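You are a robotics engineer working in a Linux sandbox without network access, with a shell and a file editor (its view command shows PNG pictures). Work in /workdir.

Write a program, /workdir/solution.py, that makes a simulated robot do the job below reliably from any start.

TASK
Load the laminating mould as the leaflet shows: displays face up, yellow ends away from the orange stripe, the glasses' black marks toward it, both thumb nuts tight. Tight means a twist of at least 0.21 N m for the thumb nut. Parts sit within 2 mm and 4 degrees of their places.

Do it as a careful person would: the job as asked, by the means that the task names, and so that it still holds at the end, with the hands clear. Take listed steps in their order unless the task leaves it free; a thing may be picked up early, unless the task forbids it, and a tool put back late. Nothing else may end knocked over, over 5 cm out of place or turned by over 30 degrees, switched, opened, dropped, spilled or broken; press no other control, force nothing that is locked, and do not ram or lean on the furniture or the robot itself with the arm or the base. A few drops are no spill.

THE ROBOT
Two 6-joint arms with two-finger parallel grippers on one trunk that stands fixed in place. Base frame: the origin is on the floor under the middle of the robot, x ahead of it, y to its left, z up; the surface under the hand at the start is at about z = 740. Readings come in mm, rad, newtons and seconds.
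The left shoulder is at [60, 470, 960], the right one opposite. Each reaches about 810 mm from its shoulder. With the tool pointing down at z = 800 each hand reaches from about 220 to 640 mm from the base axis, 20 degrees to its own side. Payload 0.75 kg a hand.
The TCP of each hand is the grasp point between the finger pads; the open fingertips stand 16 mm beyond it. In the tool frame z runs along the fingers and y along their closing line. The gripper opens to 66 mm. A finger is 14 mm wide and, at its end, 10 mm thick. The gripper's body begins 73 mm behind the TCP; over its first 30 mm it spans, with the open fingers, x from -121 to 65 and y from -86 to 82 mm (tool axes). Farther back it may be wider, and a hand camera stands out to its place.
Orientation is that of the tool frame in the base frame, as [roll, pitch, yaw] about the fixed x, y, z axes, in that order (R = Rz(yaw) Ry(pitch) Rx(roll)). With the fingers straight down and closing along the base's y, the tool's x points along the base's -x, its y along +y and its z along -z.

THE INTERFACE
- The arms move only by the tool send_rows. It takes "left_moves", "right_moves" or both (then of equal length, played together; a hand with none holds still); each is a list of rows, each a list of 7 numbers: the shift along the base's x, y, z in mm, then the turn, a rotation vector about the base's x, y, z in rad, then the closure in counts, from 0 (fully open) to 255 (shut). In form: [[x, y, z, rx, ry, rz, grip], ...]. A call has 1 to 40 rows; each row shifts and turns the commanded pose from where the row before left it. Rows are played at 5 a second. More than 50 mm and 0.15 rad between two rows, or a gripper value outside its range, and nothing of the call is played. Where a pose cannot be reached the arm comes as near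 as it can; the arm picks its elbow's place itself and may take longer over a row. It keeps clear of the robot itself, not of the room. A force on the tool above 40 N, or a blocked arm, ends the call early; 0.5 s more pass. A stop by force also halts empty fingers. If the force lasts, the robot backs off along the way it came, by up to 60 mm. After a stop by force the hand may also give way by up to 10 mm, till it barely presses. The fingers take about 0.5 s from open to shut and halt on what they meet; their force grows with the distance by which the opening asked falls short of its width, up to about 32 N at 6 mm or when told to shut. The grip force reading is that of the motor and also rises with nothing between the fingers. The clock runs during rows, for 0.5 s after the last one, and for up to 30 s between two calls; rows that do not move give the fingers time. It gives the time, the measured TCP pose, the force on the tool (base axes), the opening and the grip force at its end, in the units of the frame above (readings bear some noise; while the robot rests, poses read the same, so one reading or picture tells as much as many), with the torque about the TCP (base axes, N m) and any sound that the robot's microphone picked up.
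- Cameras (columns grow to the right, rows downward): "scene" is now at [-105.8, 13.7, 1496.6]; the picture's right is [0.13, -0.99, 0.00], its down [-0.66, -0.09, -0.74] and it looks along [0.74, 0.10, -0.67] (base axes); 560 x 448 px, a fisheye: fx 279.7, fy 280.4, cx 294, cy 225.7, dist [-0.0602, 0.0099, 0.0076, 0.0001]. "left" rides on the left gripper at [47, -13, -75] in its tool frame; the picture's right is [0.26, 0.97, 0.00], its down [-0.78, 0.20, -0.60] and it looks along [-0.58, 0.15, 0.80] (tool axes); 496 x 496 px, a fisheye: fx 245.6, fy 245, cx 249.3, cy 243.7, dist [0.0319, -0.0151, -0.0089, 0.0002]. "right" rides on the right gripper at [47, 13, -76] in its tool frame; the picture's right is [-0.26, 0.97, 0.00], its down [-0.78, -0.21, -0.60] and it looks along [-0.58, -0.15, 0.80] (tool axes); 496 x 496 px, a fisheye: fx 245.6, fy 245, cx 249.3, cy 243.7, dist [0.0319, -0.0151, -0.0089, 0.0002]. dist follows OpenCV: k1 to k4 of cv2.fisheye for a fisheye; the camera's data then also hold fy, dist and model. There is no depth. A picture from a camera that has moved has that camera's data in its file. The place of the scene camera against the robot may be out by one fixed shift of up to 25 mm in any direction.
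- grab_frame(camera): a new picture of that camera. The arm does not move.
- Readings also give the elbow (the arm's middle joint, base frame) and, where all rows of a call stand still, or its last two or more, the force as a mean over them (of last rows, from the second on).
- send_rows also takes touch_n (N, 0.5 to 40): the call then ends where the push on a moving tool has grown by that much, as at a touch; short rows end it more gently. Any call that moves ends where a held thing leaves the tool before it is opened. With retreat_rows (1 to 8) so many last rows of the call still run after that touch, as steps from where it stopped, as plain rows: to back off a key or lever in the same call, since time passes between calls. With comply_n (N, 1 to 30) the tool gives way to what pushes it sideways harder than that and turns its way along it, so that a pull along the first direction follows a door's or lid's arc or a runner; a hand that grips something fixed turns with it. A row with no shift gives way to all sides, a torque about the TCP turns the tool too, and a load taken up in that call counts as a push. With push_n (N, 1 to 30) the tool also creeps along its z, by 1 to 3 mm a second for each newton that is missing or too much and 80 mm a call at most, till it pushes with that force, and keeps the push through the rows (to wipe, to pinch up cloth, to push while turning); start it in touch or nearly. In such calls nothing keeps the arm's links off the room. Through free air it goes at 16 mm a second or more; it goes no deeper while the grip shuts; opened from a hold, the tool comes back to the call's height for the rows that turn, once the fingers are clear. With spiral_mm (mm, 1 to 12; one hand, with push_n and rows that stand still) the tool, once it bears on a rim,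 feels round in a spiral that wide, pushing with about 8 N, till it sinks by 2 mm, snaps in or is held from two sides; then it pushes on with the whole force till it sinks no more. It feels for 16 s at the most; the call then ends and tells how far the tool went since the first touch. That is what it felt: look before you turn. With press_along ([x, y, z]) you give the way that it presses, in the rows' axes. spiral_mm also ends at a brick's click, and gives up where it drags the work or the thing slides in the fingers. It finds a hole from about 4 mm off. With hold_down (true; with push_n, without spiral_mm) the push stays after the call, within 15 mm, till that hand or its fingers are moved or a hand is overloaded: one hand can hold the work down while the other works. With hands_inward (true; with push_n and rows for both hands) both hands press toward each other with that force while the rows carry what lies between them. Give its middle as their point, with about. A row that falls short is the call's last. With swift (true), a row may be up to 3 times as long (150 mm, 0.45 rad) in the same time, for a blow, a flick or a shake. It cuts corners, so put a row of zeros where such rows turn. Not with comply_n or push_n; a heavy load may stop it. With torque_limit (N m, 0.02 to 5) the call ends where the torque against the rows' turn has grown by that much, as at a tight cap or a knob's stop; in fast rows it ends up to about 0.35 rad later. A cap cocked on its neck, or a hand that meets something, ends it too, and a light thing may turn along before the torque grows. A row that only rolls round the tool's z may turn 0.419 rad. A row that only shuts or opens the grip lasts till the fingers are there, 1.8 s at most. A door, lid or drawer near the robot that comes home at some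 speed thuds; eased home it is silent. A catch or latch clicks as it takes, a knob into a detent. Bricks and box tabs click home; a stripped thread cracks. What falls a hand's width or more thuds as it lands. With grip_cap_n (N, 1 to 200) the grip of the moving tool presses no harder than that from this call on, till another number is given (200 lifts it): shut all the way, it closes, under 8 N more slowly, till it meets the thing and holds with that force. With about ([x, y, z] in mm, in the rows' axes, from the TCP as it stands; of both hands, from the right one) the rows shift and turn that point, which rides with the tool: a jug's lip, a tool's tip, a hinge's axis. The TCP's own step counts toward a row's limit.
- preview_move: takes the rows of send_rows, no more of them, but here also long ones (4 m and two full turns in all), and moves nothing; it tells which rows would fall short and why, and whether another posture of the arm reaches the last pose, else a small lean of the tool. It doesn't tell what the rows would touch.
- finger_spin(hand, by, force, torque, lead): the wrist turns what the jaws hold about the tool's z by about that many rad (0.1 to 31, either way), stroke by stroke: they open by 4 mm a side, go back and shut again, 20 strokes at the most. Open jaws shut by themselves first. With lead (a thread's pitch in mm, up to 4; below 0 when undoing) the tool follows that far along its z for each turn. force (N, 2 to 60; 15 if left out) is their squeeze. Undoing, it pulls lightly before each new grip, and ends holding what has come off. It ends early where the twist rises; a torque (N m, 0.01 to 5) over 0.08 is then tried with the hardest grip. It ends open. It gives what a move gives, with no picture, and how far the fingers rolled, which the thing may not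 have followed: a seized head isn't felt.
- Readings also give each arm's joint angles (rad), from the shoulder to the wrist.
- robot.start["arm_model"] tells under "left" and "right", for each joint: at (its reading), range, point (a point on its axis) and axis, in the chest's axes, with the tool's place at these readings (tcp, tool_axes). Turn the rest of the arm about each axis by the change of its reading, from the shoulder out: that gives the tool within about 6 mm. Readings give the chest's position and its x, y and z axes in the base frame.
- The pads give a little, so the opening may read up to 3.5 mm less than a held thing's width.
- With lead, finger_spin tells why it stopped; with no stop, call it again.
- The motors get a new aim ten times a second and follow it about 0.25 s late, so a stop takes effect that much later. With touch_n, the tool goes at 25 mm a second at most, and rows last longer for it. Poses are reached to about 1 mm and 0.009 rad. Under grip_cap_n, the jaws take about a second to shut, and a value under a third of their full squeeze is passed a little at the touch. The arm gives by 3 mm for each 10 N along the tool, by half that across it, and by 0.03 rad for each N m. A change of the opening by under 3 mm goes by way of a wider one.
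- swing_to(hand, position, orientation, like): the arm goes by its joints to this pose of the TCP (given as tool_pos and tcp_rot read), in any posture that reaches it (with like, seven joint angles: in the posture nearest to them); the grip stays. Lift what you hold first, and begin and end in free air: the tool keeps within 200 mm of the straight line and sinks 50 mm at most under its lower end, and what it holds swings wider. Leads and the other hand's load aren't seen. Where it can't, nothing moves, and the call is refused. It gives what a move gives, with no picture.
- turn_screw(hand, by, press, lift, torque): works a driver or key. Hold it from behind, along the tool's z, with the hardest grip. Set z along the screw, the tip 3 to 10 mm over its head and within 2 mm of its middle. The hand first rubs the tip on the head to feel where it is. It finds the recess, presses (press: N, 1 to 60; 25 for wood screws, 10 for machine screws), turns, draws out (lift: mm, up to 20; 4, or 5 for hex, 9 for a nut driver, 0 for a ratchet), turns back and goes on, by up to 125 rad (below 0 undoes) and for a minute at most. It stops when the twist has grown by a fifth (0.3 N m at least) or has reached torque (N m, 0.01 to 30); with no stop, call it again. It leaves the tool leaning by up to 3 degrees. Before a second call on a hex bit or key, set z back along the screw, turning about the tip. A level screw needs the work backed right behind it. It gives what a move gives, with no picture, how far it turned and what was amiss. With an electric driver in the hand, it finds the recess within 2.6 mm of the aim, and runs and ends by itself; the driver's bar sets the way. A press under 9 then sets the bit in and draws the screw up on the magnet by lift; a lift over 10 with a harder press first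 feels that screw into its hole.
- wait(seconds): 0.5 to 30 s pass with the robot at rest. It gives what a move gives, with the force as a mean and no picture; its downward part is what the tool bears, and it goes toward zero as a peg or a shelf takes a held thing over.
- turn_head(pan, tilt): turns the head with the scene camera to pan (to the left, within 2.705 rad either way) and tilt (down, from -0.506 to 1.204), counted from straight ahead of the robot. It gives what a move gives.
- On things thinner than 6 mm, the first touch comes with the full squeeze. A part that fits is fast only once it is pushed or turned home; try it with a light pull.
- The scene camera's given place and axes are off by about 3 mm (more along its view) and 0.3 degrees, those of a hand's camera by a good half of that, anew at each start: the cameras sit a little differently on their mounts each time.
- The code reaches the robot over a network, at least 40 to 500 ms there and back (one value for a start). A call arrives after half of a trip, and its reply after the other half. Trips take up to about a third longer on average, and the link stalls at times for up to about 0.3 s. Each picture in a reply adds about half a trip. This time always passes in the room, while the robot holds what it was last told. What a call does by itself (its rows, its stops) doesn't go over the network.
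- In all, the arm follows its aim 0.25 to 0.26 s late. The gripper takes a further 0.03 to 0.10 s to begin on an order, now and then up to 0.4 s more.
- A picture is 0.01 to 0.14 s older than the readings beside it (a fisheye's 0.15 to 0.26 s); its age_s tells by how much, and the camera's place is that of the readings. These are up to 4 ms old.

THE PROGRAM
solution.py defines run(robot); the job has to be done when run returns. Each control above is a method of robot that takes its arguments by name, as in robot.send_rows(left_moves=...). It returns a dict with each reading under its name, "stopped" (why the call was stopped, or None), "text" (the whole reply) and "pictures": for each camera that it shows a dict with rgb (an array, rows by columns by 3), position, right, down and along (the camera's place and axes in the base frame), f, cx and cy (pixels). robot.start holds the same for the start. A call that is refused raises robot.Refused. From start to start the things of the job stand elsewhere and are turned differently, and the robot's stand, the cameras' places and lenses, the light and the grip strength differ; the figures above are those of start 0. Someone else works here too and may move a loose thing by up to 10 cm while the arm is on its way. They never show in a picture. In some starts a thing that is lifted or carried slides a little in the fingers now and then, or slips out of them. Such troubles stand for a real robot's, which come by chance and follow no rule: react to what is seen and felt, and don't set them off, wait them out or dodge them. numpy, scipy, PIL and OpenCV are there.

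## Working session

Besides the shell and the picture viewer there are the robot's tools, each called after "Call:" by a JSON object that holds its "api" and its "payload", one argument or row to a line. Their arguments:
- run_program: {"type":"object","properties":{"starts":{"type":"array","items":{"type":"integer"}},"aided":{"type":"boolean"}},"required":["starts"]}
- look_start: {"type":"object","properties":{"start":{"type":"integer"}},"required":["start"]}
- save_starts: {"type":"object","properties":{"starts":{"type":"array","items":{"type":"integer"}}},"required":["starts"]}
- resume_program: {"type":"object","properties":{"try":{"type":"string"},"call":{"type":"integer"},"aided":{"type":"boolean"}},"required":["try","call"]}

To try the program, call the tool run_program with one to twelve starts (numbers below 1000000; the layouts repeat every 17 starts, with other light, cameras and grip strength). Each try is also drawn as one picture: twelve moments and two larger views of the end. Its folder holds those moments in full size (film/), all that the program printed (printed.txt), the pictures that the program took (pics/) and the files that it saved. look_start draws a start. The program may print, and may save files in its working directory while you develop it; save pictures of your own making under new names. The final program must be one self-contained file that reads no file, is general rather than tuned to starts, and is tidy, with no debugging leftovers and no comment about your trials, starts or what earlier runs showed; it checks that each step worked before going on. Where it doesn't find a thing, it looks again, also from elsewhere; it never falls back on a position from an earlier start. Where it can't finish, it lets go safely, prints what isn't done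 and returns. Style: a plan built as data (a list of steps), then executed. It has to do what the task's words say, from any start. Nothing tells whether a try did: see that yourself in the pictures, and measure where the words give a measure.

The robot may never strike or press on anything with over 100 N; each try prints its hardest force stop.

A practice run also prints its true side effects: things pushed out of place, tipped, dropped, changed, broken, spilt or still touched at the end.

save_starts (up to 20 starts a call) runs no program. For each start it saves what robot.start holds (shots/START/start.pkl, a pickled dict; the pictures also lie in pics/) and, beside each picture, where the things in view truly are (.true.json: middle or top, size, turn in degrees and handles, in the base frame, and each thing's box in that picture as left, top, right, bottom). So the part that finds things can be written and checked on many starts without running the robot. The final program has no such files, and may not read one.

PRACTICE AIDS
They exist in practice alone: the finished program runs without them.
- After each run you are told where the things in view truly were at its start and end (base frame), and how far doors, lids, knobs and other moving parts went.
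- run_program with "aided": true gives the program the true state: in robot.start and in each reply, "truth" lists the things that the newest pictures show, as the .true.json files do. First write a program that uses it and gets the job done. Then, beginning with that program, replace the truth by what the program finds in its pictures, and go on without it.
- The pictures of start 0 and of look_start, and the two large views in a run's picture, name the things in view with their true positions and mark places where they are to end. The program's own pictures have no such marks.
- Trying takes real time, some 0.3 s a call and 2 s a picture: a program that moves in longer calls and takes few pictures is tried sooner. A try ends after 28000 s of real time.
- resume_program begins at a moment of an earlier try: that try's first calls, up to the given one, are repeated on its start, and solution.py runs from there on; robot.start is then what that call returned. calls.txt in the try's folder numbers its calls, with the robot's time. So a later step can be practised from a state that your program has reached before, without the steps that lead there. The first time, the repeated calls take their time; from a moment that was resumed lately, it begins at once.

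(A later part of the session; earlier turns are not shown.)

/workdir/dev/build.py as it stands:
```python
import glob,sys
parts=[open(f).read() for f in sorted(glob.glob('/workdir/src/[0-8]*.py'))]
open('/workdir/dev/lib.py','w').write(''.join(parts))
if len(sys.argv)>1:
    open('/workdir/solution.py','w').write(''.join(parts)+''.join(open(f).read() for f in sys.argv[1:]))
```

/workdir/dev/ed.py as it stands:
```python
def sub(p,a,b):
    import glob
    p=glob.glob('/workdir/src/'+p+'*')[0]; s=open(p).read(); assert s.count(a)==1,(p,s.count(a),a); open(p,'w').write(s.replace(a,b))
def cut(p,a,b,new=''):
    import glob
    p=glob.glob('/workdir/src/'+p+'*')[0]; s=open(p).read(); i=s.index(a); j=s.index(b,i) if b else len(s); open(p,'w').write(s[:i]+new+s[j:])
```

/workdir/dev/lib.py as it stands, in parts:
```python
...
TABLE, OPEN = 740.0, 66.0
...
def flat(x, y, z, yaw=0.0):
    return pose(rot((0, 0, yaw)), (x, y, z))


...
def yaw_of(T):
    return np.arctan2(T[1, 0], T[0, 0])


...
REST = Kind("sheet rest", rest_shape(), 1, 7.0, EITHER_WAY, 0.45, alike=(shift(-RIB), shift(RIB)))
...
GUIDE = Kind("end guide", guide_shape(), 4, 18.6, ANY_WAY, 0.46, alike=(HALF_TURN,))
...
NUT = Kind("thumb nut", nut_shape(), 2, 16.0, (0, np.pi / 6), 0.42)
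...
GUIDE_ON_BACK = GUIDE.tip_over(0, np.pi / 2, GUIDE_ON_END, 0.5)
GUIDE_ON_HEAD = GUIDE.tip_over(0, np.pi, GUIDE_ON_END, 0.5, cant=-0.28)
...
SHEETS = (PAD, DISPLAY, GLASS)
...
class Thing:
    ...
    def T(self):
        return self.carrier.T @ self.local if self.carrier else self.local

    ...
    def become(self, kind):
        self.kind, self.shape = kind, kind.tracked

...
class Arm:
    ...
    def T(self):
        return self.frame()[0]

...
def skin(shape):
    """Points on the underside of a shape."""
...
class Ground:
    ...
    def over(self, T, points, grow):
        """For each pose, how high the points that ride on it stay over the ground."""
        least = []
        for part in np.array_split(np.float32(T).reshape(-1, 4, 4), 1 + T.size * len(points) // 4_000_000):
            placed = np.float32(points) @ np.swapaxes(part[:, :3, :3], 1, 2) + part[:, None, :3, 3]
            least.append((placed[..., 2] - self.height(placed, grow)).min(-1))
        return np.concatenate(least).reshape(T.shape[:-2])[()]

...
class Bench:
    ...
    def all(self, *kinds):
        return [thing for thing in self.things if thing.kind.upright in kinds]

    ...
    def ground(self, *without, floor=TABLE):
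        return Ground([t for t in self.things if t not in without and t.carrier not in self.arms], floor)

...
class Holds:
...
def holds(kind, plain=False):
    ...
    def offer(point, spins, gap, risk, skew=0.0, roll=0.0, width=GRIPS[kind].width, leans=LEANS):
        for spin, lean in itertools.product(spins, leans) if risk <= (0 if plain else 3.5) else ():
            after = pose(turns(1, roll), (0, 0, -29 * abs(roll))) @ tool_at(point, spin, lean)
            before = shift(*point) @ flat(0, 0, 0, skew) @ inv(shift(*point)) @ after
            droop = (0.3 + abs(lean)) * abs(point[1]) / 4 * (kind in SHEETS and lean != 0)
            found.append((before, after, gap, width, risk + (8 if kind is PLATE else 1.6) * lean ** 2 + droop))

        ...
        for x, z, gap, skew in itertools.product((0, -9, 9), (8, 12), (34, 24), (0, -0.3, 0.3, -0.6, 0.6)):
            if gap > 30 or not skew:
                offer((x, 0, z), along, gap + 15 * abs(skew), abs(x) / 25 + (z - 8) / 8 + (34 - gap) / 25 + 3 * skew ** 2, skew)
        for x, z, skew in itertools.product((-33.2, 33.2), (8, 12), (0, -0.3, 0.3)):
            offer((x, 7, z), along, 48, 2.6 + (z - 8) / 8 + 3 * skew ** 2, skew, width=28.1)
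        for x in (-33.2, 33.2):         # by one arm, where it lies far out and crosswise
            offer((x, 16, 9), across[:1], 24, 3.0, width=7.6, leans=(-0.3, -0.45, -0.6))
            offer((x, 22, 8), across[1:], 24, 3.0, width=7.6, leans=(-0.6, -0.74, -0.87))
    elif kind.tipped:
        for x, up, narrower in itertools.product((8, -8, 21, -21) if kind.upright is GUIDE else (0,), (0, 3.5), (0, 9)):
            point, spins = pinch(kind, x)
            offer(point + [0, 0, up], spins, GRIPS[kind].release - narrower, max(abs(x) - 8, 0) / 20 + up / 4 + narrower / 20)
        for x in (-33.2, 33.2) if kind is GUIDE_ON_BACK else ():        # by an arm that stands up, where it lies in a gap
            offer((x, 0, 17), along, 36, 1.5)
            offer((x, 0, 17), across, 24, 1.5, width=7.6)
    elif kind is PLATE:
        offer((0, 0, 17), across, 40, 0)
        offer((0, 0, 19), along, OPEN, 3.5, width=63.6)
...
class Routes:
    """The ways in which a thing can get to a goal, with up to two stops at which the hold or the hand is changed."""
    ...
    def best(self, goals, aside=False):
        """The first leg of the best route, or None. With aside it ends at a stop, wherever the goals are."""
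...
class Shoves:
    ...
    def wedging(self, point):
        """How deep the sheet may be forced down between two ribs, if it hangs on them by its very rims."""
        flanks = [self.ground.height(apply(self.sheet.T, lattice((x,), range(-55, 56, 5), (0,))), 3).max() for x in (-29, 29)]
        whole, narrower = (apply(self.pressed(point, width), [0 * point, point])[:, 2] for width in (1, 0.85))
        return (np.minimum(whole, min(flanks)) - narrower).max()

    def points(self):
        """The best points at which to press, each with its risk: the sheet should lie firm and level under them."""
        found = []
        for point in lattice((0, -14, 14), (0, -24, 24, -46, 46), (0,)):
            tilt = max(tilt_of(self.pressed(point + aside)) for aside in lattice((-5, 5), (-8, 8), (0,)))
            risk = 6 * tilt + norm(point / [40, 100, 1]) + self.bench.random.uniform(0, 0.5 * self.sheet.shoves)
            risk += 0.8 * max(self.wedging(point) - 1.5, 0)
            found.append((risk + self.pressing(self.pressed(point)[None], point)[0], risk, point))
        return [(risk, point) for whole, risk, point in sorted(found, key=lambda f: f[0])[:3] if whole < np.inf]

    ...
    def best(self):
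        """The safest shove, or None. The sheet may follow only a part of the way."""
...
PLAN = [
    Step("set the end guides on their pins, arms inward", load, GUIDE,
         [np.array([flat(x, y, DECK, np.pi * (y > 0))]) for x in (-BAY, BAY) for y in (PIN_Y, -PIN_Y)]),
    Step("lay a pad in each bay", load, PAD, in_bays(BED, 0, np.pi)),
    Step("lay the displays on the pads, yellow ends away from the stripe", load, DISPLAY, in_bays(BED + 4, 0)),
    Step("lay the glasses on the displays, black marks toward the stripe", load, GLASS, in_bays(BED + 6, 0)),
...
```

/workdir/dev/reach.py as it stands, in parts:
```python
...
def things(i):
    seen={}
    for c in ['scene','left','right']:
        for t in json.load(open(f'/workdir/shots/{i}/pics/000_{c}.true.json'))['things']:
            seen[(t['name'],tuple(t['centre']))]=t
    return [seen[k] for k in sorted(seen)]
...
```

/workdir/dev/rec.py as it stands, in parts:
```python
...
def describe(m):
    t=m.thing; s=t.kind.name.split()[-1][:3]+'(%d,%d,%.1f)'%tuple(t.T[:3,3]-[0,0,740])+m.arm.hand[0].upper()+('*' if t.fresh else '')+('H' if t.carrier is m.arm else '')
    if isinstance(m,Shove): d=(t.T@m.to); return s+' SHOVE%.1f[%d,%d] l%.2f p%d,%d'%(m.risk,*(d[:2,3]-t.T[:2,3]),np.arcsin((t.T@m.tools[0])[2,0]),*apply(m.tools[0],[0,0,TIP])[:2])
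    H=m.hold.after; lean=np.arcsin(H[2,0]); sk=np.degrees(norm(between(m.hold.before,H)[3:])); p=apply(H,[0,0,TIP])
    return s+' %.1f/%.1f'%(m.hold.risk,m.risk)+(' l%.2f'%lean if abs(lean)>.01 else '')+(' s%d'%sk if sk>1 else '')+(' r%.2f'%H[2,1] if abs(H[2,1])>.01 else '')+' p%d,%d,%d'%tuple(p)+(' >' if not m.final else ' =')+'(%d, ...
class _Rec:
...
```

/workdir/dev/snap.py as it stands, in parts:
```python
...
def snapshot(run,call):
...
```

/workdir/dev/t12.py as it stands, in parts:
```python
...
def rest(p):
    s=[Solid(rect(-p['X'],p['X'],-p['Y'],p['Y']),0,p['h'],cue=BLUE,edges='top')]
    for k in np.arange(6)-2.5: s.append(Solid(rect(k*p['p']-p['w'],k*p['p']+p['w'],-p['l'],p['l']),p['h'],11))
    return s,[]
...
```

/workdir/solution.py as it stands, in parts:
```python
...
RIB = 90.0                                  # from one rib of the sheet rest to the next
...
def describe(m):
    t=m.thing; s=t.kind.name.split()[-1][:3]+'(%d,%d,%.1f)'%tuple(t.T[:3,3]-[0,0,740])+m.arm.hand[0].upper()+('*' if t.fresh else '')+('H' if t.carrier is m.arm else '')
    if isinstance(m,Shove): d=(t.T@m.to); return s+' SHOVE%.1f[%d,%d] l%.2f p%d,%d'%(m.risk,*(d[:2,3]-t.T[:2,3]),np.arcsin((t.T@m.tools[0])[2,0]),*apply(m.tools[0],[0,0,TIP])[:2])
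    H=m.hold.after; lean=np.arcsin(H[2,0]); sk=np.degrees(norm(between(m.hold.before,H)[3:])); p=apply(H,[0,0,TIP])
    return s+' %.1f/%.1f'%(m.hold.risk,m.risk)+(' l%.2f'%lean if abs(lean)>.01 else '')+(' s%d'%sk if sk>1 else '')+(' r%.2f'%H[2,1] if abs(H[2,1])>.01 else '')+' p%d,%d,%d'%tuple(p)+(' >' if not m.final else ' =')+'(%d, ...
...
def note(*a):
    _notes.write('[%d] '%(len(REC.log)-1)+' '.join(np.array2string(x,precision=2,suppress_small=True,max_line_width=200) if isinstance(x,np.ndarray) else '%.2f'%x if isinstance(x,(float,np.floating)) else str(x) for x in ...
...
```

```bash
cd /workdir/dev; export OMP_NUM_THREADS=1 OPENBLAS_NUM_THREADS=1; cat > p.py <<'EOF'
from ed import *
sub('74',"risk += 0.8 * max(self.wedging(point) - 1.5, 0)","risk += 1.2 * max(self.wedging(point) - 1.5, 0)")
EOF
python p.py; python build.py; cat > t86.py <<'EOF'
from snap import *
import lib,time
from lib import *
lib.note=lambda *a:None
b=snapshot('031_94',199); m=b.mould; rest=b.all(REST)[0]
for t in b.all(*SHEETS): b.things.remove(t)
g=b.all(GUIDE)[0]; g.carrier=None; g.become(GUIDE_ON_BACK)
for gap in (23,30,40):
  for flip in (0,np.pi):
    m.local=flat(390,7,TABLE,np.radians(-91)); rest.local=flat(390+84.2+gap+55,127,TABLE,np.radians(-90)); g.local=flat(390+84.2+gap/2,-4,TABLE,np.radians(-91)+flip)
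    t=time.time(); leg=Routes(b,g).best(m.T@PLAN[0].places[0]); print(gap,leg and (GUIDE.stances.index(leg.kind),lib.describe(leg),leg.hold.width),'%.1fs'%(time.time()-t))
EOF
python t86.py; python final.py write; cp ../solution.py ../cache/final_035.py; diff <(cat ../cache/final_032.py) ../solution.py
```

```text
2636 lines; longest 150 ; over 150: 0
245c245
< RIB = 88.5                                  # from one rib of the sheet rest to the next
---
> RIB = 90.0                                  # from one rib of the sheet rest to the next
288c288
<     ribs = [Solid(rect(x - 16.5, x + 16.5, -45, 45), 3.5, 11) for x in RIB * (np.arange(6) - 2.5)]
---
>     ribs = [Solid(rect(x - 17, x + 17, -45, 45), 3.5, 11) for x in RIB * (np.arange(6) - 2.5)]
1764c1764
< def pinch(kind):
---
> def pinch(kind, x=8):
1766c1766
<     point = apply(kind.stance, (0, 0, 10.3) if kind.upright is NUT else (8, 0, 10.8))
---
>     point = apply(kind.stance, (0, 0, 10.3) if kind.upright is NUT else (x, 0, 10.8))
1796c1796
<         for y, skew, roll in itertools.product((0, -10, 10, -20, 20, -32, 32), (0, -0.11, 0.11, -0.22, 0.22), (0, -0.06, 0.06, -0.12, 0.12)):
---
>         for y, skew, roll in itertools.product((0, -10, 10, -20, 20, -32, 32, -44, 44), (0, -0.11, 0.11, -0.22, 0.22), (0, -0.06, 0.06, -0.12, 0.12)):
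1808c1808,1813
<         offer(*pinch(kind), GRIPS[kind].release, 0)
---
>         for x, up, narrower in itertools.product((8, -8, 21, -21) if kind.upright is GUIDE else (0,), (0, 3.5), (0, 9)):
>             point, spins = pinch(kind, x)
>             offer(point + [0, 0, up], spins, GRIPS[kind].release - narrower, max(abs(x) - 8, 0) / 20 + up / 4 + narrower / 20)
>         for x in (-33.2, 33.2) if kind is GUIDE_ON_BACK else ():        # by an arm that stands up, where it lies in a gap
>             offer((x, 0, 17), along, 36, 1.5)
>             offer((x, 0, 17), across, 24, 1.5, width=7.6)
2024c2029
<     def pressed(self, point):
---
>     def pressed(self, point, width=1.0):
2028c2033
<             T = self.ground.resting(T, 15, point, self.face)
---
>             T = self.ground.resting(T, 15, point, self.face * [width, 1, 1])
2053a2059,2064
>     def wedging(self, point):
>         """How deep the sheet may be forced down between two ribs, if it hangs on them by its very rims."""
>         flanks = [self.ground.height(apply(self.sheet.T, lattice((x,), range(-55, 56, 5), (0,))), 3).max() for x in (-29, 29)]
>         whole, narrower = (apply(self.pressed(point, width), [0 * point, point])[:, 2] for width in (1, 0.85))
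>         return (np.minimum(whole, min(flanks)) - narrower).max()
> 
2059a2071
>             risk += 1.2 * max(self.wedging(point) - 1.5, 0)
2243a2256,2257
>         if thing.shoves and thing.misses % 3 == 2 and bench.all(REST):      # a shove may have dragged the sheet rest along
>             raise Lost(*bench.all(REST))
2554c2568
<         if discover_on_top(bench, views, kind, low, high) or far > 50 and discover(bench, views, kind.stances, low, high):
---
>         if kind is not REST and discover_on_top(bench, views, kind, low, high) or far > 50 and discover(bench, views, kind.stances, low, high):
Traceback (most recent call last):
  File "/workdir/dev/t86.py", line 5, in <module>
    b=snapshot('031_94',199); m=b.mould; rest=b.all(REST)[0]
  File "/workdir/dev/snap.py", line 16, in snapshot
    return U(open(f'/workdir/cache/s_{full(run)}_{call}.pkl','rb')).load()
             ~~~~^^^^^^^^^^^^^^^^^^^^^^^^^^^^^^^^^^^^^^^^^^^^^^^^^
FileNotFoundError: [Errno 2] No such file or directory: '/workdir/cache/s_031_start94_199.pkl'
```

```bash
cd /workdir/dev; export OMP_NUM_THREADS=1 OPENBLAS_NUM_THREADS=1; sed -i "s/'031_94',199/'031_100',190/" t86.py; python t86.py
```

```text
23 (2, 'gui(485,-4,0.0)R 1.7/3.9 l0.30 p33,6,19 >(505,-185,0)', array(7.6)) 2.1s
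23 (2, 'gui(485,-4,0.0)L 1.7/3.9 l0.30 p33,-6,19 >(525,129,11)', array(7.6)) 1.6s
30 (2, 'gui(489,-4,0.0)R 1.7/3.9 l-0.30 p33,6,19 >(524,-191,0)', array(7.6)) 1.6s
30 (2, 'gui(489,-4,0.0)R 1.7/3.9 l0.30 p-33,-6,19 >(347,-149,0)', array(7.6)) 1.6s
40 (2, 'gui(494,-4,0.0)R 1.7/3.9 l-0.30 p26,0,19 >(566,-91,11)', array(21.6)) 1.6s
40 (2, 'gui(494,-4,0.0)R 1.7/3.9 l0.30 p-26,0,19 >(350,-158,0)', array(21.6)) 1.6s
```

```bash
cd /workdir/dev; export OMP_NUM_THREADS=1 OPENBLAS_NUM_THREADS=1; cat > p.py <<'EOF'
from ed import *
sub('70','''        for x, up, narrower in itertools.product((8, -8, 21, -21) if kind.upright is GUIDE else (0,), (0, 3.5), (0, 9)):
''','''        along_it, above = ((8, -8, 21, -21), (0, 3.5, 8)) if kind.upright is GUIDE else ((0,), (0, 3.5))
        for x, up, narrower in itertools.product(along_it, above, (0, 9)):
''')
sub('70','''    elif kind.tipped:
''','''        offer((0, 0, 15), along, 24, 3.5)       # by its very top, where it lies against the mould
    elif kind.tipped:
''')
EOF
python p.py; python build.py; cat > t86.py <<'EOF'
from snap import *
import lib,time
from lib import *
lib.note=lambda *a:None
b=snapshot('031_100',190); m=b.mould; rest=b.all(REST)[0]
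for t in b.all(*SHEETS): b.things.remove(t)
m.local=flat(390,7,TABLE,np.radians(-91)); rest.local=flat(390+84.2+26+55,127,TABLE,np.radians(-90))
rng=np.random.default_rng(0)
for kind in GUIDE.stances+NUT.stances:
    g=b.all(kind.upright)[0]; g.carrier=None; g.become(kind); out=[]; G=b.ground(g); sk=skin(kind.shape)
    while len(out)<7:
        T=flat(rng.uniform(480,510),rng.uniform(-90,100),TABLE,rng.uniform(-np.pi,np.pi))
        if G.over(T,sk,0)<-3.6: continue
        g.local=T; leg=Routes(b,g).best(m.T@[s for s in PLAN if s.kind is kind.upright][0].places[0]); out.append('%.1f%s'%(leg.hold.risk,'r'*(leg.kind is not kind)) if leg else 'NONE')
    g.become(kind.upright); g.local=flat(600,-400,TABLE); print(kind.name,kind.upright.stances.index(kind),out,flush=True)
EOF
python t86.py
```

```text
end guide 0 ['NONE', '2.1', 'NONE', '1.8', 'NONE', 'NONE', 'NONE']
end guide 1 ['0.4', '0.2', '0.1', '0.2', '0.6', '0.1', '0.0']
end guide 2 ['1.6', '1.8', '1.6', '1.7', '1.5', '1.6', '1.5']
end guide 3 ['1.5', '2.4', 'NONE', '1.9', '1.5', '2.0', '1.5']
end guide 4 ['0.1', '0.8r', '0.5', '0.0r', '0.1r', '0.2', '1.0r']
thumb nut 0 ['0.4', '0.1', '0.5', '0.3', '0.5', '0.5', '0.6']
thumb nut 1 ['0.1', '1.1', '1.0', '0.3', '0.2', '0.9', 'NONE']
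thumb nut 2 ['1.1', '0.4', '1.6', '1.6', '2.1', '0.1', '1.7']
```

```bash
cd /workdir/dev; export OMP_NUM_THREADS=1 OPENBLAS_NUM_THREADS=1; cat > t87.py <<'EOF'
from snap import *
import lib,time
from lib import *
lib.note=lambda *a:None
b=snapshot('031_100',190); m=b.mould; rest=b.all(REST)[0]
for t in b.all(*SHEETS): b.things.remove(t)
m.local=flat(390,7,TABLE,np.radians(-91)); rest.local=flat(390+84.2+26+55,127,TABLE,np.radians(-90))
gs=b.all(GUIDE); print([t.local[:3,3].round() for t in gs])
g=gs[0]; g.carrier=None; goal=np.array([g.local]); 
for seated in (0,3):
  rng=np.random.default_rng(0)
  for t in gs[1:]:
    if t in b.things: b.things.remove(t)
  b.things+=gs[1:1+seated]
  for kind in (GUIDE,GUIDE_ON_HEAD):
    g.become(kind); out=[]; G=b.ground(g); sk=skin(kind.shape)
    while len(out)<10:
        T=flat(rng.uniform(480,510),rng.uniform(-90,100),TABLE,rng.uniform(-np.pi,np.pi))
        if G.over(T,sk,0)<-3.6: continue
        g.local=T; R=Routes(b,g); leg=R.best(m.T@goal); out.append('(%d,%d,%d)'%(*T[:2,3],np.degrees(yaw_of(T)))+('%.1f%s'%(leg.hold.risk,'r'*(leg.kind is not kind)) if leg else 'NONE'))
    print(seated,kind.upright.stances.index(kind),*out,flush=True)
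EOF
python t87.py
```

```text
[array([48., 70., 14.]), array([-48.,  70.,  14.]), array([-48., -70.,  14.]), array([ 48., -70.,  14.])]
0 0 (499,4,-121)1.1 (501,-34,96)1.0 (500,-21,-61)1.2 (500,21,83)0.9 (495,-2,-76)2.9 (491,-34,-80)3.8 (497,-25,-70)1.6 (487,73,-82)3.2 (491,0,-102)3.9 (489,79,-84)3.6
0 3 (490,83,90)2.0 (495,-1,-99)1.5 (501,-4,108)2.4 (490,55,94)2.1 (505,-16,113)1.9 (495,4,-92)1.5 (500,97,72)2.0 (508,-25,116)1.5 (502,11,62)1.5 (496,-84,-93)0.8
3 0 (499,4,-121)1.3 (501,-34,96)1.0 (500,-21,-61)1.0 (500,21,83)0.9 (495,-2,-76)2.9 (491,-34,-80)3.8 (497,-25,-70)1.9 (487,73,-82)3.2 (491,0,-102)3.9 (489,79,-84)3.9
3 3 (490,83,90)2.7 (495,-1,-99)1.5 (501,-4,108)2.4 (490,55,94)NONE (505,-16,113)1.9 (495,4,-92)1.5 (500,97,72)2.0 (508,-25,116)1.5 (502,11,62)1.6 (496,-84,-93)0.8
```

```bash
cd /workdir/dev; export OMP_NUM_THREADS=1 OPENBLAS_NUM_THREADS=1; python final.py write; cp ../solution.py ../cache/final_035.py; rm -rf ../cache/src_035; cp -r ../src ../cache/src_035; grep -c "note(" ../solution.py
```

```text
2638 lines; longest 150 ; over 150: 0
0
```

Call:
{"api": "run_program", "payload": {
  "starts": [117,118,119,120,121,122,123,124,125,126,127,128]
}}

```text
start 117: the program ran to its end; ended at 1735 s after 628 calls; force stops 0; side effects: none; picture: runs/035_start117/film.png
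truly, at the start (base frame, mm): laminating mould middle [371.0, 37.0, 766.0], turned -95.0 degrees; end guide middle [446.0, -258.0, 751.0], turned -152.0 degrees; end guide middle [325.0, -144.0, 751.0], turned 22.0 degrees; end guide middle [532.0, -280.0, 751.0], turned 84.0 degrees; end guide middle [507.0, -148.0, 751.0], turned -102.0 degrees; silicone pad middle [544.0, 401.0, 753.0], turned 104.0 degrees; silicone pad middle [555.0, 320.0, 755.0], turned 88.0 degrees; bare display middle [605.0, -27.0, 753.0], turned 52.0 degrees; bare display middle [657.0, 162.0, 747.0], turned 2.0 degrees; cover glass middle [639.0, 314.0, 750.0], turned -10.0 degrees; cover glass middle [583.0, 4.0, 752.0], turned -25.0 degrees; press plate middle [382.0, 336.0, 759.0], turned -94.0 degrees; thumb nut middle [421.0, -159.0, 748.0], turned -125.0 degrees; thumb nut middle [652.0, -144.0, 748.0], turned -175.0 degrees; battery cell middle [345.0, -405.0, 743.0], turned -84.0 degrees; zoom camera middle [505.0, -365.0, 744.0], turned -90.0 degrees
truly, at the end (base frame, mm): laminating mould middle [370.0, 37.0, 766.0], turned -94.0 degrees; end guide middle [310.0, 89.0, 765.0], turned 86.0 degrees; end guide middle [303.0, -7.0, 765.0], turned 86.0 degrees; end guide middle [430.0, -16.0, 765.0], turned -94.0 degrees; end guide middle [437.0, 80.0, 765.0], turned -94.0 degrees; press plate middle [371.0, 37.0, 790.0], turned 86.0 degrees; thumb nut middle [362.0, -67.0, 789.0], turned -116.0 degrees; thumb nut middle [378.0, 140.0, 789.0], turned -128.0 degrees; battery cell middle [345.0, -470.0, 743.0], turned -90.0 degrees; earpiece middle [425.0, -470.0, 743.0], turned -96.0 degrees; battery cell middle [345.0, -405.0, 743.0], turned -84.0 degrees; main board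 middle [435.0, -405.0, 743.0], turned -90.0 degrees; wide camera middle [505.0, -415.0, 744.0], turned -90.0 degrees; parts rest middle [585.0, -600.0, 745.0], turned -90.0 degrees; zoom camera middle [505.0, -365.0, 744.0], turned -90.0 degrees

start 118: the program ran to its end; ended at 1745 s after 579 calls; force stops 0; side effects: none; picture: runs/035_start118/film.png
truly, at the start (base frame, mm): laminating mould middle [380.0, 25.0, 766.0], turned -90.0 degrees; end guide middle [301.0, -177.0, 751.0], turned 169.0 degrees; end guide middle [443.0, -147.0, 751.0], turned 22.0 degrees; end guide middle [589.0, -216.0, 751.0], turned 75.0 degrees; end guide middle [507.0, -272.0, 751.0], turned 117.0 degrees; silicone pad middle [609.0, 433.0, 745.0], turned 90.0 degrees; silicone pad middle [547.0, 72.0, 755.0], turned -21.0 degrees; bare display middle [627.0, -35.0, 752.0], turned -174.0 degrees; bare display middle [636.0, 186.0, 750.0], turned 118.0 degrees; cover glass middle [562.0, 147.0, 753.0], turned -178.0 degrees; cover glass middle [632.0, 110.0, 752.0], turned -106.0 degrees; press plate middle [386.0, 325.0, 759.0], turned 108.0 degrees; thumb nut middle [651.0, -225.0, 748.0], turned -133.0 degrees; thumb nut middle [440.0, -209.0, 748.0], turned -83.0 degrees; sheet rest middle [576.0, 156.0, 745.0], turned -88.0 degrees; battery cell middle [345.0, -405.0, 743.0], turned -84.0 degrees
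truly, at the end (base frame, mm): laminating mould middle [377.0, 25.0, 766.0], turned -89.0 degrees; end guide middle [315.0, -24.0, 765.0], turned 90.0 degrees; end guide middle [442.0, -23.0, 765.0], turned -89.0 degrees; end guide middle [314.0, 73.0, 765.0], turned 91.0 degrees; end guide middle [441.0, 74.0, 765.0], turned -90.0 degrees; press plate middle [378.0, 26.0, 790.0], turned -90.0 degrees; thumb nut middle [376.0, 129.0, 789.0], turned 109.0 degrees; thumb nut middle [378.0, -79.0, 789.0], turned 52.0 degrees; battery cell middle [345.0, -470.0, 743.0], turned -90.0 degrees; earpiece middle [425.0, -470.0, 743.0], turned -96.0 degrees; battery cell middle [345.0, -405.0, 743.0], turned -84.0 degrees; main board middle [435.0, -405.0, 743.0], turned -90.0 degrees; front camera middle [505.0, -470.0, 743.0], turned -90.0 degrees; wide camera middle [505.0, -415.0, 744.0], turned -90.0 degrees; parts rest middle [585.0, -600.0, 745.0], turned -90.0 degrees; zoom camera middle [505.0, -365.0, 744.0], turned -90.0 degrees

start 119: the program ran to its end; ended at 1574 s after 550 calls; force stops 0; side effects: none; picture: runs/035_start119/film.png
truly, at the start (base frame, mm): laminating mould middle [376.0, -47.0, 766.0], turned -79.0 degrees; end guide middle [288.0, -279.0, 751.0], turned -94.0 degrees; end guide middle [416.0, -259.0, 751.0], turned -114.0 degrees; end guide middle [577.0, -377.0, 751.0], turned -120.0 degrees; end guide middle [499.0, -323.0, 751.0], turned -90.0 degrees; silicone pad middle [604.0, 303.0, 751.0], turned -115.0 degrees; silicone pad middle [612.0, 212.0, 752.0], turned -115.0 degrees; bare display middle [563.0, 95.0, 752.0], turned -92.0 degrees; bare display middle [581.0, -25.0, 752.0], turned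 -74.0 degrees; cover glass middle [651.0, -118.0, 747.0], turned 155.0 degrees; cover glass middle [600.0, -134.0, 753.0], turned 36.0 degrees; press plate middle [400.0, 230.0, 759.0], turned 80.0 degrees; thumb nut middle [424.0, -376.0, 748.0], turned 51.0 degrees; thumb nut middle [559.0, -283.0, 748.0], turned -41.0 degrees; sheet rest middle [563.0, 50.0, 745.0], turned -90.0 degrees; battery cell middle [345.0, -505.0, 743.0], turned -84.0 degrees
truly, at the end (base frame, mm): laminating mould middle [375.0, -48.0, 766.0], turned -80.0 degrees; end guide middle [322.0, -107.0, 765.0], turned 101.0 degrees; end guide middle [304.0, -12.0, 765.0], turned 100.0 degrees; end guide middle [429.0, 11.0, 765.0], turned -80.0 degrees; end guide middle [447.0, -84.0, 765.0], turned -80.0 degrees; press plate middle [375.0, -48.0, 790.0], turned -79.0 degrees; thumb nut middle [394.0, -150.0, 789.0], turned -146.0 degrees; thumb nut middle [356.0, 54.0, 789.0], turned -133.0 degrees; battery cell middle [345.0, -570.0, 743.0], turned -90.0 degrees; battery cell middle [345.0, -505.0, 743.0], turned -84.0 degrees; main board middle [435.0, -505.0, 743.0], turned -90.0 degrees; copper shield lid middle [585.0, -642.0, 753.0], turned -90.0 degrees; parts rest middle [585.0, -700.0, 745.0], turned -90.0 degrees

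start 120: the program ran to its end; ended at 1504 s after 559 calls; force stops 0; side effects: none; picture: runs/035_start120/film.png
truly, at the start (base frame, mm): laminating mould middle [376.0, 135.0, 766.0], turned -90.0 degrees; end guide middle [367.0, -129.0, 751.0], turned 163.0 degrees; end guide middle [309.0, -55.0, 751.0], turned -164.0 degrees; end guide middle [606.0, -86.0, 751.0], turned -44.0 degrees; end guide middle [524.0, -125.0, 751.0], turned -67.0 degrees; silicone pad middle [537.0, 432.0, 753.0], turned 161.0 degrees; silicone pad middle [587.0, 86.0, 752.0], turned 63.0 degrees; bare display middle [661.0, 383.0, 741.0], turned -176.0 degrees; bare display middle [533.0, 211.0, 754.0], turned -27.0 degrees; cover glass middle [634.0, 354.0, 749.0], turned -68.0 degrees; cover glass middle [551.0, 183.0, 752.0], turned 81.0 degrees; press plate middle [381.0, 405.0, 759.0], turned -82.0 degrees; thumb nut middle [627.0, -163.0, 748.0], turned 90.0 degrees; thumb nut middle [431.0, -72.0, 748.0], turned -176.0 degrees; zoom camera middle [505.0, -265.0, 744.0], turned -90.0 degrees; battery cell middle [345.0, -305.0, 743.0], turned -84.0 degrees
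truly, at the end (base frame, mm): laminating mould middle [374.0, 136.0, 766.0], turned -89.0 degrees; end guide middle [312.0, 86.0, 765.0], turned 91.0 degrees; end guide middle [309.0, 182.0, 765.0], turned 91.0 degrees; end guide middle [437.0, 185.0, 765.0], turned -89.0 degrees; end guide middle [439.0, 89.0, 765.0], turned -89.0 degrees; press plate middle [374.0, 135.0, 790.0], turned -89.0 degrees; thumb nut middle [372.0, 240.0, 790.0], turned 57.0 degrees; thumb nut middle [376.0, 32.0, 789.0], turned -178.0 degrees; battery cell middle [345.0, -370.0, 743.0], turned -90.0 degrees; earpiece middle [425.0, -370.0, 743.0], turned -96.0 degrees; battery cell middle [345.0, -305.0, 743.0], turned -84.0 degrees; front camera middle [505.0, -370.0, 743.0], turned -90.0 degrees; parts rest middle [585.0, -500.0, 745.0], turned -90.0 degrees; main board middle [435.0, -305.0, 743.0], turned -90.0 degrees

start 121: the program ran to its end; ended at 1742 s after 638 calls; force stops 0; side effects: none; picture: runs/035_start121/film.png
truly, at the start (base frame, mm): laminating mould middle [364.0, 21.0, 766.0], turned -93.0 degrees; end guide middle [422.0, -205.0, 751.0], turned -1.0 degrees; end guide middle [317.0, -197.0, 751.0], turned 159.0 degrees; end guide middle [563.0, -282.0, 751.0], turned 143.0 degrees; end guide middle [392.0, -288.0, 751.0], turned -147.0 degrees; silicone pad middle [526.0, 388.0, 753.0], turned 87.0 degrees; silicone pad middle [648.0, 302.0, 749.0], turned 153.0 degrees; bare display middle [525.0, 31.0, 752.0], turned 165.0 degrees; bare display middle [615.0, 4.0, 752.0], turned -36.0 degrees; cover glass middle [545.0, 285.0, 752.0], turned -77.0 degrees; cover glass middle [590.0, -83.0, 752.0], turned 88.0 degrees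; press plate middle [328.0, 329.0, 759.0], turned -92.0 degrees; thumb nut middle [481.0, -153.0, 748.0], turned 51.0 degrees; thumb nut middle [621.0, -151.0, 748.0], turned 45.0 degrees; sheet rest middle [563.0, 150.0, 745.0], turned -90.0 degrees; battery cell middle [345.0, -405.0, 743.0], turned -84.0 degrees
truly, at the end (base frame, mm): laminating mould middle [362.0, 22.0, 766.0], turned -92.0 degrees; end guide middle [424.0, -29.0, 765.0], turned -92.0 degrees; end guide middle [297.0, -24.0, 765.0], turned 88.0 degrees; end guide middle [428.0, 68.0, 765.0], turned -92.0 degrees; end guide middle [301.0, 73.0, 765.0], turned 88.0 degrees; press plate middle [363.0, 22.0, 790.0], turned 88.0 degrees; thumb nut middle [358.0, -82.0, 789.0], turned 174.0 degrees; thumb nut middle [367.0, 126.0, 789.0], turned 50.0 degrees; battery cell middle [345.0, -470.0, 743.0], turned -90.0 degrees; earpiece middle [425.0, -470.0, 743.0], turned -96.0 degrees; battery cell middle [345.0, -405.0, 743.0], turned -84.0 degrees; main board middle [435.0, -405.0, 743.0], turned -90.0 degrees; wide camera middle [505.0, -415.0, 744.0], turned -90.0 degrees; parts rest middle [585.0, -600.0, 745.0], turned -90.0 degrees; zoom camera middle [505.0, -365.0, 744.0], turned -90.0 degrees

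start 122: the program ran to its end; ended at 1990 s after 638 calls; force stops 0; side effects: none; picture: runs/035_start122/film.png
truly, at the start (base frame, mm): laminating mould middle [357.0, 159.0, 766.0], turned -85.0 degrees; end guide middle [335.0, -58.0, 751.0], turned 91.0 degrees; end guide middle [353.0, -213.0, 751.0], turned 153.0 degrees; end guide middle [503.0, -117.0, 751.0], turned 151.0 degrees; end guide middle [658.0, -86.0, 751.0], turned -125.0 degrees; silicone pad middle [555.0, 492.0, 750.0], turned 63.0 degrees; silicone pad middle [633.0, 364.0, 750.0], turned -112.0 degrees; bare display middle [557.0, 87.0, 754.0], turned -77.0 degrees; bare display middle [623.0, 244.0, 750.0], turned 121.0 degrees; cover glass middle [618.0, 196.0, 752.0], turned 171.0 degrees; cover glass middle [563.0, 108.0, 752.0], turned -26.0 degrees; press plate middle [375.0, 438.0, 759.0], turned -75.0 degrees; thumb nut middle [489.0, -213.0, 748.0], turned -97.0 degrees; thumb nut middle [435.0, -46.0, 748.0], turned -46.0 degrees; sheet rest middle [557.0, 234.0, 745.0], turned -90.0 degrees; battery cell middle [345.0, -305.0, 743.0], turned -84.0 degrees
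truly, at the end (base frame, mm): laminating mould middle [354.0, 159.0, 766.0], turned -85.0 degrees; end guide middle [287.0, 201.0, 765.0], turned 96.0 degrees; end guide middle [296.0, 105.0, 765.0], turned 95.0 degrees; end guide middle [414.0, 213.0, 765.0], turned -85.0 degrees; end guide middle [422.0, 117.0, 765.0], turned -85.0 degrees; press plate middle [355.0, 160.0, 790.0], turned 95.0 degrees; thumb nut middle [345.0, 263.0, 789.0], turned 109.0 degrees; thumb nut middle [364.0, 56.0, 789.0], turned 153.0 degrees; battery cell middle [345.0, -370.0, 743.0], turned -90.0 degrees; earpiece middle [425.0, -370.0, 743.0], turned -96.0 degrees; battery cell middle [345.0, -305.0, 743.0], turned -84.0 degrees; front camera middle [505.0, -370.0, 743.0], turned -90.0 degrees; parts rest middle [585.0, -500.0, 745.0], turned -90.0 degrees; main board middle [435.0, -305.0, 743.0], turned -90.0 degrees

start 123: the program ran to its end; ended at 2292 s after 724 calls; force stops 0; side effects: none; picture: runs/035_start123/film.png
truly, at the start (base frame, mm): laminating mould middle [364.0, 34.0, 766.0], turned -86.0 degrees; end guide middle [326.0, -245.0, 751.0], turned 162.0 degrees; end guide middle [442.0, -170.0, 751.0], turned 74.0 degrees; end guide middle [405.0, -305.0, 751.0], turned 179.0 degrees; end guide middle [520.0, -191.0, 751.0], turned 100.0 degrees; silicone pad middle [513.0, 130.0, 753.0], turned 6.0 degrees; silicone pad middle [640.0, 289.0, 749.0], turned 23.0 degrees; bare display middle [566.0, 238.0, 752.0], turned 64.0 degrees; bare display middle [593.0, 58.0, 752.0], turned 143.0 degrees; cover glass middle [617.0, 267.0, 756.0], turned 43.0 degrees; cover glass middle [585.0, -21.0, 753.0], turned 65.0 degrees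; press plate middle [341.0, 335.0, 759.0], turned -94.0 degrees; thumb nut middle [629.0, -264.0, 748.0], turned 134.0 degrees; thumb nut middle [608.0, -153.0, 748.0], turned -178.0 degrees; battery cell middle [345.0, -405.0, 743.0], turned -84.0 degrees; sheet rest middle [555.0, 173.0, 745.0], turned -93.0 degrees
truly, at the end (base frame, mm): laminating mould middle [364.0, 33.0, 766.0], turned -86.0 degrees; end guide middle [424.0, 85.0, 765.0], turned -87.0 degrees; end guide middle [298.0, 77.0, 765.0], turned 94.0 degrees; end guide middle [304.0, -19.0, 765.0], turned 93.0 degrees; end guide middle [431.0, -11.0, 765.0], turned -86.0 degrees; press plate middle [364.0, 34.0, 790.0], turned -87.0 degrees; thumb nut middle [370.0, -70.0, 789.0], turned -39.0 degrees; thumb nut middle [357.0, 137.0, 789.0], turned -79.0 degrees; battery cell middle [345.0, -470.0, 743.0], turned -90.0 degrees; earpiece middle [425.0, -470.0, 743.0], turned -96.0 degrees; battery cell middle [345.0, -405.0, 743.0], turned -84.0 degrees; main board middle [435.0, -405.0, 743.0], turned -90.0 degrees; front camera middle [505.0, -470.0, 743.0], turned -90.0 degrees; wide camera middle [505.0, -415.0, 744.0], turned -90.0 degrees; parts rest middle [585.0, -600.0, 745.0], turned -90.0 degrees; zoom camera middle [505.0, -365.0, 744.0], turned -90.0 degrees

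start 124: the program ran to its end; ended at 1774 s after 643 calls; force stops 0; side effects: none; picture: runs/035_start124/film.png
truly, at the start (base frame, mm): laminating mould middle [374.0, -105.0, 766.0], turned -99.0 degrees; end guide middle [332.0, -345.0, 751.0], turned -169.0 degrees; end guide middle [322.0, -416.0, 751.0], turned -3.0 degrees; end guide middle [464.0, -419.0, 751.0], turned 93.0 degrees; end guide middle [492.0, -323.0, 751.0], turned 149.0 degrees; silicone pad middle [595.0, 247.0, 752.0], turned -83.0 degrees; silicone pad middle [605.0, 161.0, 752.0], turned -95.0 degrees; bare display middle [605.0, -216.0, 752.0], turned 79.0 degrees; bare display middle [562.0, -97.0, 754.0], turned -179.0 degrees; cover glass middle [625.0, -156.0, 755.0], turned 35.0 degrees; cover glass middle [627.0, -115.0, 752.0], turned 55.0 degrees; press plate middle [423.0, 167.0, 759.0], turned -94.0 degrees; thumb nut middle [316.0, -285.0, 748.0], turned 136.0 degrees; thumb nut middle [619.0, -320.0, 748.0], turned -135.0 degrees; sheet rest middle [573.0, 3.0, 745.0], turned -90.0 degrees; main board middle [435.0, -505.0, 743.0], turned -90.0 degrees
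truly, at the end (base frame, mm): laminating mould middle [374.0, -105.0, 766.0], turned -100.0 degrees; end guide middle [303.0, -142.0, 765.0], turned 80.0 degrees; end guide middle [319.0, -47.0, 765.0], turned 80.0 degrees; end guide middle [429.0, -163.0, 765.0], turned -99.0 degrees; bare display middle [366.0, -152.0, 769.0], turned -100.0 degrees; cover glass middle [366.0, -153.0, 770.0], turned -99.0 degrees; press plate middle [375.0, -106.0, 790.0], turned 80.0 degrees; thumb nut middle [357.0, -208.0, 789.0], turned -154.0 degrees; thumb nut middle [391.0, -3.0, 789.0], turned -151.0 degrees; battery cell middle [345.0, -570.0, 743.0], turned -90.0 degrees; battery cell middle [345.0, -505.0, 743.0], turned -84.0 degrees; earpiece middle [425.0, -570.0, 743.0], turned -96.0 degrees; main board middle [435.0, -505.0, 743.0], turned -90.0 degrees; copper shield lid middle [585.0, -642.0, 753.0], turned -90.0 degrees; parts rest middle [585.0, -700.0, 745.0], turned -90.0 degrees

start 125: the program ran to its end; ended at 1781 s after 615 calls; force stops 0; side effects: none; picture: runs/035_start125/film.png
truly, at the start (base frame, mm): laminating mould middle [361.0, -8.0, 766.0], turned -90.0 degrees; end guide middle [298.0, -225.0, 751.0], turned -55.0 degrees; end guide middle [396.0, -185.0, 751.0], turned 171.0 degrees; end guide middle [415.0, -303.0, 751.0], turned -118.0 degrees; end guide middle [307.0, -341.0, 751.0], turned -43.0 degrees; silicone pad middle [621.0, 365.0, 750.0], turned 119.0 degrees; silicone pad middle [591.0, 70.0, 753.0], turned 60.0 degrees; bare display middle [663.0, 138.0, 741.0], turned -164.0 degrees; bare display middle [574.0, -8.0, 752.0], turned -139.0 degrees; cover glass middle [555.0, 157.0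, 752.0], turned -86.0 degrees; cover glass middle [652.0, -72.0, 743.0], turned 9.0 degrees; press plate middle [409.0, 281.0, 759.0], turned -88.0 degrees; thumb nut middle [541.0, -365.0, 748.0], turned -166.0 degrees; thumb nut middle [524.0, -238.0, 748.0], turned 104.0 degrees; zoom camera middle [505.0, -415.0, 744.0], turned -90.0 degrees; main board middle [435.0, -455.0, 743.0], turned -90.0 degrees
truly, at the end (base frame, mm): laminating mould middle [359.0, -7.0, 766.0], turned -89.0 degrees; end guide middle [297.0, -57.0, 765.0], turned 91.0 degrees; end guide middle [421.0, 42.0, 765.0], turned -89.0 degrees; end guide middle [424.0, -54.0, 765.0], turned -88.0 degrees; end guide middle [294.0, 39.0, 765.0], turned 91.0 degrees; cover glass middle [358.0, 41.0, 770.0], turned -89.0 degrees; cover glass middle [360.0, -56.0, 770.0], turned -89.0 degrees; press plate middle [360.0, -8.0, 790.0], turned -89.0 degrees; thumb nut middle [361.0, -111.0, 789.0], turned 67.0 degrees; thumb nut middle [357.0, 97.0, 789.0], turned -93.0 degrees; battery cell middle [345.0, -520.0, 743.0], turned -90.0 degrees; battery cell middle [345.0, -455.0, 743.0], turned -84.0 degrees; earpiece middle [425.0, -520.0, 743.0], turned -96.0 degrees; main board middle [435.0, -455.0, 743.0], turned -90.0 degrees; zoom camera middle [505.0, -415.0, 744.0], turned -90.0 degrees; parts rest middle [585.0, -650.0, 745.0], turned -90.0 degrees

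start 126: the program ran to its end; ended at 1452 s after 373 calls; force stops 0; side effects: none; picture: runs/035_start126/film.png
truly, at the start (base frame, mm): laminating mould middle [390.0, 7.0, 766.0], turned -91.0 degrees; end guide middle [293.0, -204.0, 751.0], turned -85.0 degrees; end guide middle [702.0, -166.0, 751.0], turned -172.0 degrees; end guide middle [474.0, -275.0, 751.0], turned 1.0 degrees; end guide middle [368.0, -305.0, 751.0], turned 111.0 degrees; silicone pad middle [568.0, 398.0, 749.0], turned 124.0 degrees; silicone pad middle [592.0, 298.0, 753.0], turned -169.0 degrees; bare display middle [667.0, 109.0, 741.0], turned 179.0 degrees; bare display middle [564.0, 9.0, 754.0], turned -21.0 degrees; cover glass middle [547.0, 283.0, 754.0], turned -134.0 degrees; cover glass middle [544.0, -39.0, 752.0], turned 0.0 degrees; press plate middle [342.0, 270.0, 759.0], turned -84.0 degrees; thumb nut middle [590.0, -235.0, 748.0], turned -46.0 degrees; thumb nut middle [528.0, -223.0, 748.0], turned -90.0 degrees; sheet rest middle [552.0, 127.0, 745.0], turned -90.0 degrees; battery cell middle [345.0, -405.0, 743.0], turned -84.0 degrees
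truly, at the end (base frame, mm): laminating mould middle [390.0, 7.0, 766.0], turned -91.0 degrees; end guide middle [326.0, -41.0, 765.0], turned 90.0 degrees; end guide middle [653.0, -110.0, 752.0], turned -101.0 degrees; end guide middle [453.0, -42.0, 765.0], turned -91.0 degrees; end guide middle [327.0, 55.0, 765.0], turned 90.0 degrees; silicone pad middle [568.0, 398.0, 749.0], turned 124.0 degrees; silicone pad middle [592.0, 298.0, 753.0], turned -169.0 degrees; bare display middle [667.0, 109.0, 741.0], turned 179.0 degrees; bare display middle [564.0, 9.0, 754.0], turned -21.0 degrees; cover glass middle [547.0, 283.0, 754.0], turned -134.0 degrees; cover glass middle [544.0, -39.0, 752.0], turned 0.0 degrees; press plate middle [342.0, 270.0, 759.0], turned -84.0 degrees; thumb nut middle [590.0, -235.0, 748.0], turned -46.0 degrees; thumb nut middle [528.0, -223.0, 748.0], turned -90.0 degrees; battery cell middle [345.0, -470.0, 743.0], turned -90.0 degrees; earpiece middle [425.0, -470.0, 743.0], turned -96.0 degrees
Stopped: the end guide is not where it should be. Not done: set the end guides on their pins, arms inward; lay a pad in each bay; lay the displays on the pads, yellow ends away from the stripe; lay the glasses on the displays, black marks toward the stripe; set the press plate over the studs; set a thumb nut on each stud; tighten both thumb nuts

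start 127: the program ran to its end; ended at 1923 s after 660 calls; force stops 0; side effects: none; picture: runs/035_start127/film.png
truly, at the start (base frame, mm): laminating mould middle [364.0, -91.0, 766.0], turned -87.0 degrees; end guide middle [635.0, -284.0, 751.0], turned 168.0 degrees; end guide middle [408.0, -378.0, 751.0], turned -141.0 degrees; end guide middle [444.0, -287.0, 751.0], turned -87.0 degrees; end guide middle [738.0, -338.0, 751.0], turned 15.0 degrees; silicone pad middle [617.0, 314.0, 749.0], turned -95.0 degrees; silicone pad middle [590.0, 220.0, 752.0], turned 101.0 degrees; bare display middle [668.0, 122.0, 741.0], turned 12.0 degrees; bare display middle [609.0, -127.0, 749.0], turned 117.0 degrees; cover glass middle [520.0, 172.0, 752.0], turned 121.0 degrees; cover glass middle [543.0, 57.0, 752.0], turned 93.0 degrees; press plate middle [356.0, 222.0, 759.0], turned 84.0 degrees; thumb nut middle [517.0, -276.0, 748.0], turned 90.0 degrees; thumb nut middle [378.0, -282.0, 748.0], turned 67.0 degrees; zoom camera middle [505.0, -465.0, 744.0], turned -90.0 degrees; battery cell middle [345.0, -505.0, 743.0], turned -84.0 degrees
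truly, at the end (base frame, mm): laminating mould middle [363.0, -92.0, 766.0], turned -88.0 degrees; end guide middle [425.0, -41.0, 765.0], turned -88.0 degrees; end guide middle [302.0, -142.0, 765.0], turned 93.0 degrees; end guide middle [429.0, -137.0, 765.0], turned -88.0 degrees; end guide middle [298.0, -46.0, 765.0], turned 92.0 degrees; press plate middle [364.0, -92.0, 790.0], turned -88.0 degrees; thumb nut middle [359.0, 12.0, 789.0], turned 117.0 degrees; thumb nut middle [367.0, -195.0, 789.0], turned 122.0 degrees; battery cell middle [345.0, -570.0, 743.0], turned -90.0 degrees; battery cell middle [345.0, -505.0, 743.0], turned -84.0 degrees; main board middle [435.0, -505.0, 743.0], turned -90.0 degrees; copper shield lid middle [585.0, -642.0, 753.0], turned -90.0 degrees; parts rest middle [585.0, -700.0, 745.0], turned -90.0 degrees

start 128: the program ran to its end; ended at 1673 s after 581 calls; force stops 0; side effects: none; picture: runs/035_start128/film.png
truly, at the start (base frame, mm): laminating mould middle [330.0, 25.0, 766.0], turned -90.0 degrees; end guide middle [356.0, -130.0, 751.0], turned -167.0 degrees; end guide middle [614.0, -266.0, 751.0], turned -65.0 degrees; end guide middle [332.0, -204.0, 751.0], turned -34.0 degrees; end guide middle [488.0, -180.0, 751.0], turned -103.0 degrees; silicone pad middle [587.0, 439.0, 744.0], turned -142.0 degrees; silicone pad middle [588.0, 271.0, 751.0], turned -126.0 degrees; bare display middle [499.0, -49.0, 754.0], turned 75.0 degrees; bare display middle [571.0, -7.0, 752.0], turned -124.0 degrees; cover glass middle [521.0, -61.0, 752.0], turned -122.0 degrees; cover glass middle [519.0, 30.0, 754.0], turned 99.0 degrees; press plate middle [331.0, 316.0, 759.0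], turned -81.0 degrees; thumb nut middle [627.0, -115.0, 748.0], turned 129.0 degrees; thumb nut middle [398.0, -309.0, 748.0], turned 85.0 degrees; sheet rest middle [522.0, 148.0, 745.0], turned -92.0 degrees; zoom camera middle [455.0, -365.0, 744.0], turned -90.0 degrees
truly, at the end (base frame, mm): laminating mould middle [330.0, 25.0, 766.0], turned -90.0 degrees; end guide middle [266.0, 73.0, 765.0], turned 91.0 degrees; end guide middle [393.0, 73.0, 765.0], turned -90.0 degrees; end guide middle [266.0, -23.0, 765.0], turned 90.0 degrees; end guide middle [394.0, -23.0, 765.0], turned -90.0 degrees; silicone pad middle [329.0, 73.0, 766.0], turned -90.0 degrees; bare display middle [330.0, -23.0, 769.0], turned -90.0 degrees; press plate middle [331.0, 25.0, 790.0], turned 90.0 degrees; thumb nut middle [329.0, 129.0, 789.0], turned 36.0 degrees; thumb nut middle [330.0, -79.0, 789.0], turned -33.0 degrees; battery cell middle [295.0, -470.0, 743.0], turned -90.0 degrees; earpiece middle [375.0, -470.0, 743.0], turned -96.0 degrees; battery cell middle [295.0, -405.0, 743.0], turned -84.0 degrees; front camera middle [455.0, -470.0, 743.0], turned -90.0 degrees; main board middle [385.0, -405.0, 743.0], turned -90.0 degrees; wide camera middle [455.0, -415.0, 744.0], turned -90.0 degrees
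```

```bash
cd /workdir/dev; cat v3.py; wc -l ../runs/035_start126/calls.txt; sed -n '1,3p' ../runs/035_start126/calls.txt | cut -c1-200; ls ../runs/035_start126/pics | wc -l;  ls ../runs/035_start126/pics | grep png | tr '\n' ' ' | sed 's/.png//g; s/_right/r/g; s/_left/l/g; s/_scene/s/g' | cut -c1-1500
```

```text
"""v3.py run n,n,..|lo-hi [step]: saved pictures of an unaided run"""
from ba import *
import sys,glob
fs=sorted(glob.glob(f'../runs/{sys.argv[1].replace("_","_start")}/pics/*.png'),key=lambda f:int(f.split('/')[-1].split('_')[0])); num=lambda f:int(f.split('/')[-1].split('_')[0])
sel=[]
for x in sys.argv[2].split(','):
    lo,hi=map(int,x.split('-')) if '-' in x else (int(x),int(x))
    sel+=[f for f in fs if lo<=num(f)<=hi]
sel=sel[::int(sys.argv[3]) if len(sys.argv)>3 else 1]
print([num(f) for f in sel])
ims=[cv2.resize(cv2.imread(f)[40:440,48:448,::-1],(470,470),interpolation=cv2.INTER_CUBIC) for f in sel]
sheet(ims,min(4,len(ims)),'a',labels=[str(num(f)) for f in sel])
373 ../runs/035_start126/calls.txt
1 5.7 s send_rows
2 10.9 s send_rows
3 12.3 s turn_head
332
000l 000r 000s 007s 010l 014l 017l 019l 022l 026r 030r 033r 036r 038r 041r 043r 046r 048r 051r 054r 056r 059r 061r 065l 068l 070l 072l 075l 077l 080l 082l 084l 088r 090r 096r 099r 103r 108r 113r 115r 119r 126r 129r 133r 137r 140r 142r 150r 152r 156r 161r 163r 165r 172r 177r 180r 183r 185r 187r 189r 192r 194r 197l 201r 203r 206r 209r 210r 212r 214r 217r 220r 222r 225r 226r 228r 230r 232r 236r 238r 240r 241r 243r 246r 248r 250r 252r 255r 256r 258r 260r 262r 266r 268r 270r 271r 273r 275r 278r 280r 282r 284r 285r 287r 291r 293r 296r 298r 301r 302r 305r 307r 309r 311r 313r 316r 317r 319r 321r 323r 326r 328r 331r 332r 334r 337r 339r 342r 345r 347r 348r 350r 352r 354r 357r 359r 361r 362r 364r 366r 368r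 371r 373r 375r 376r 378r 380r 382r 385r 388r 390r 391r 394r 396r 398r 400r 403r 405r 406r 409r 411r 413r 416r 418r 421r 422r 
```

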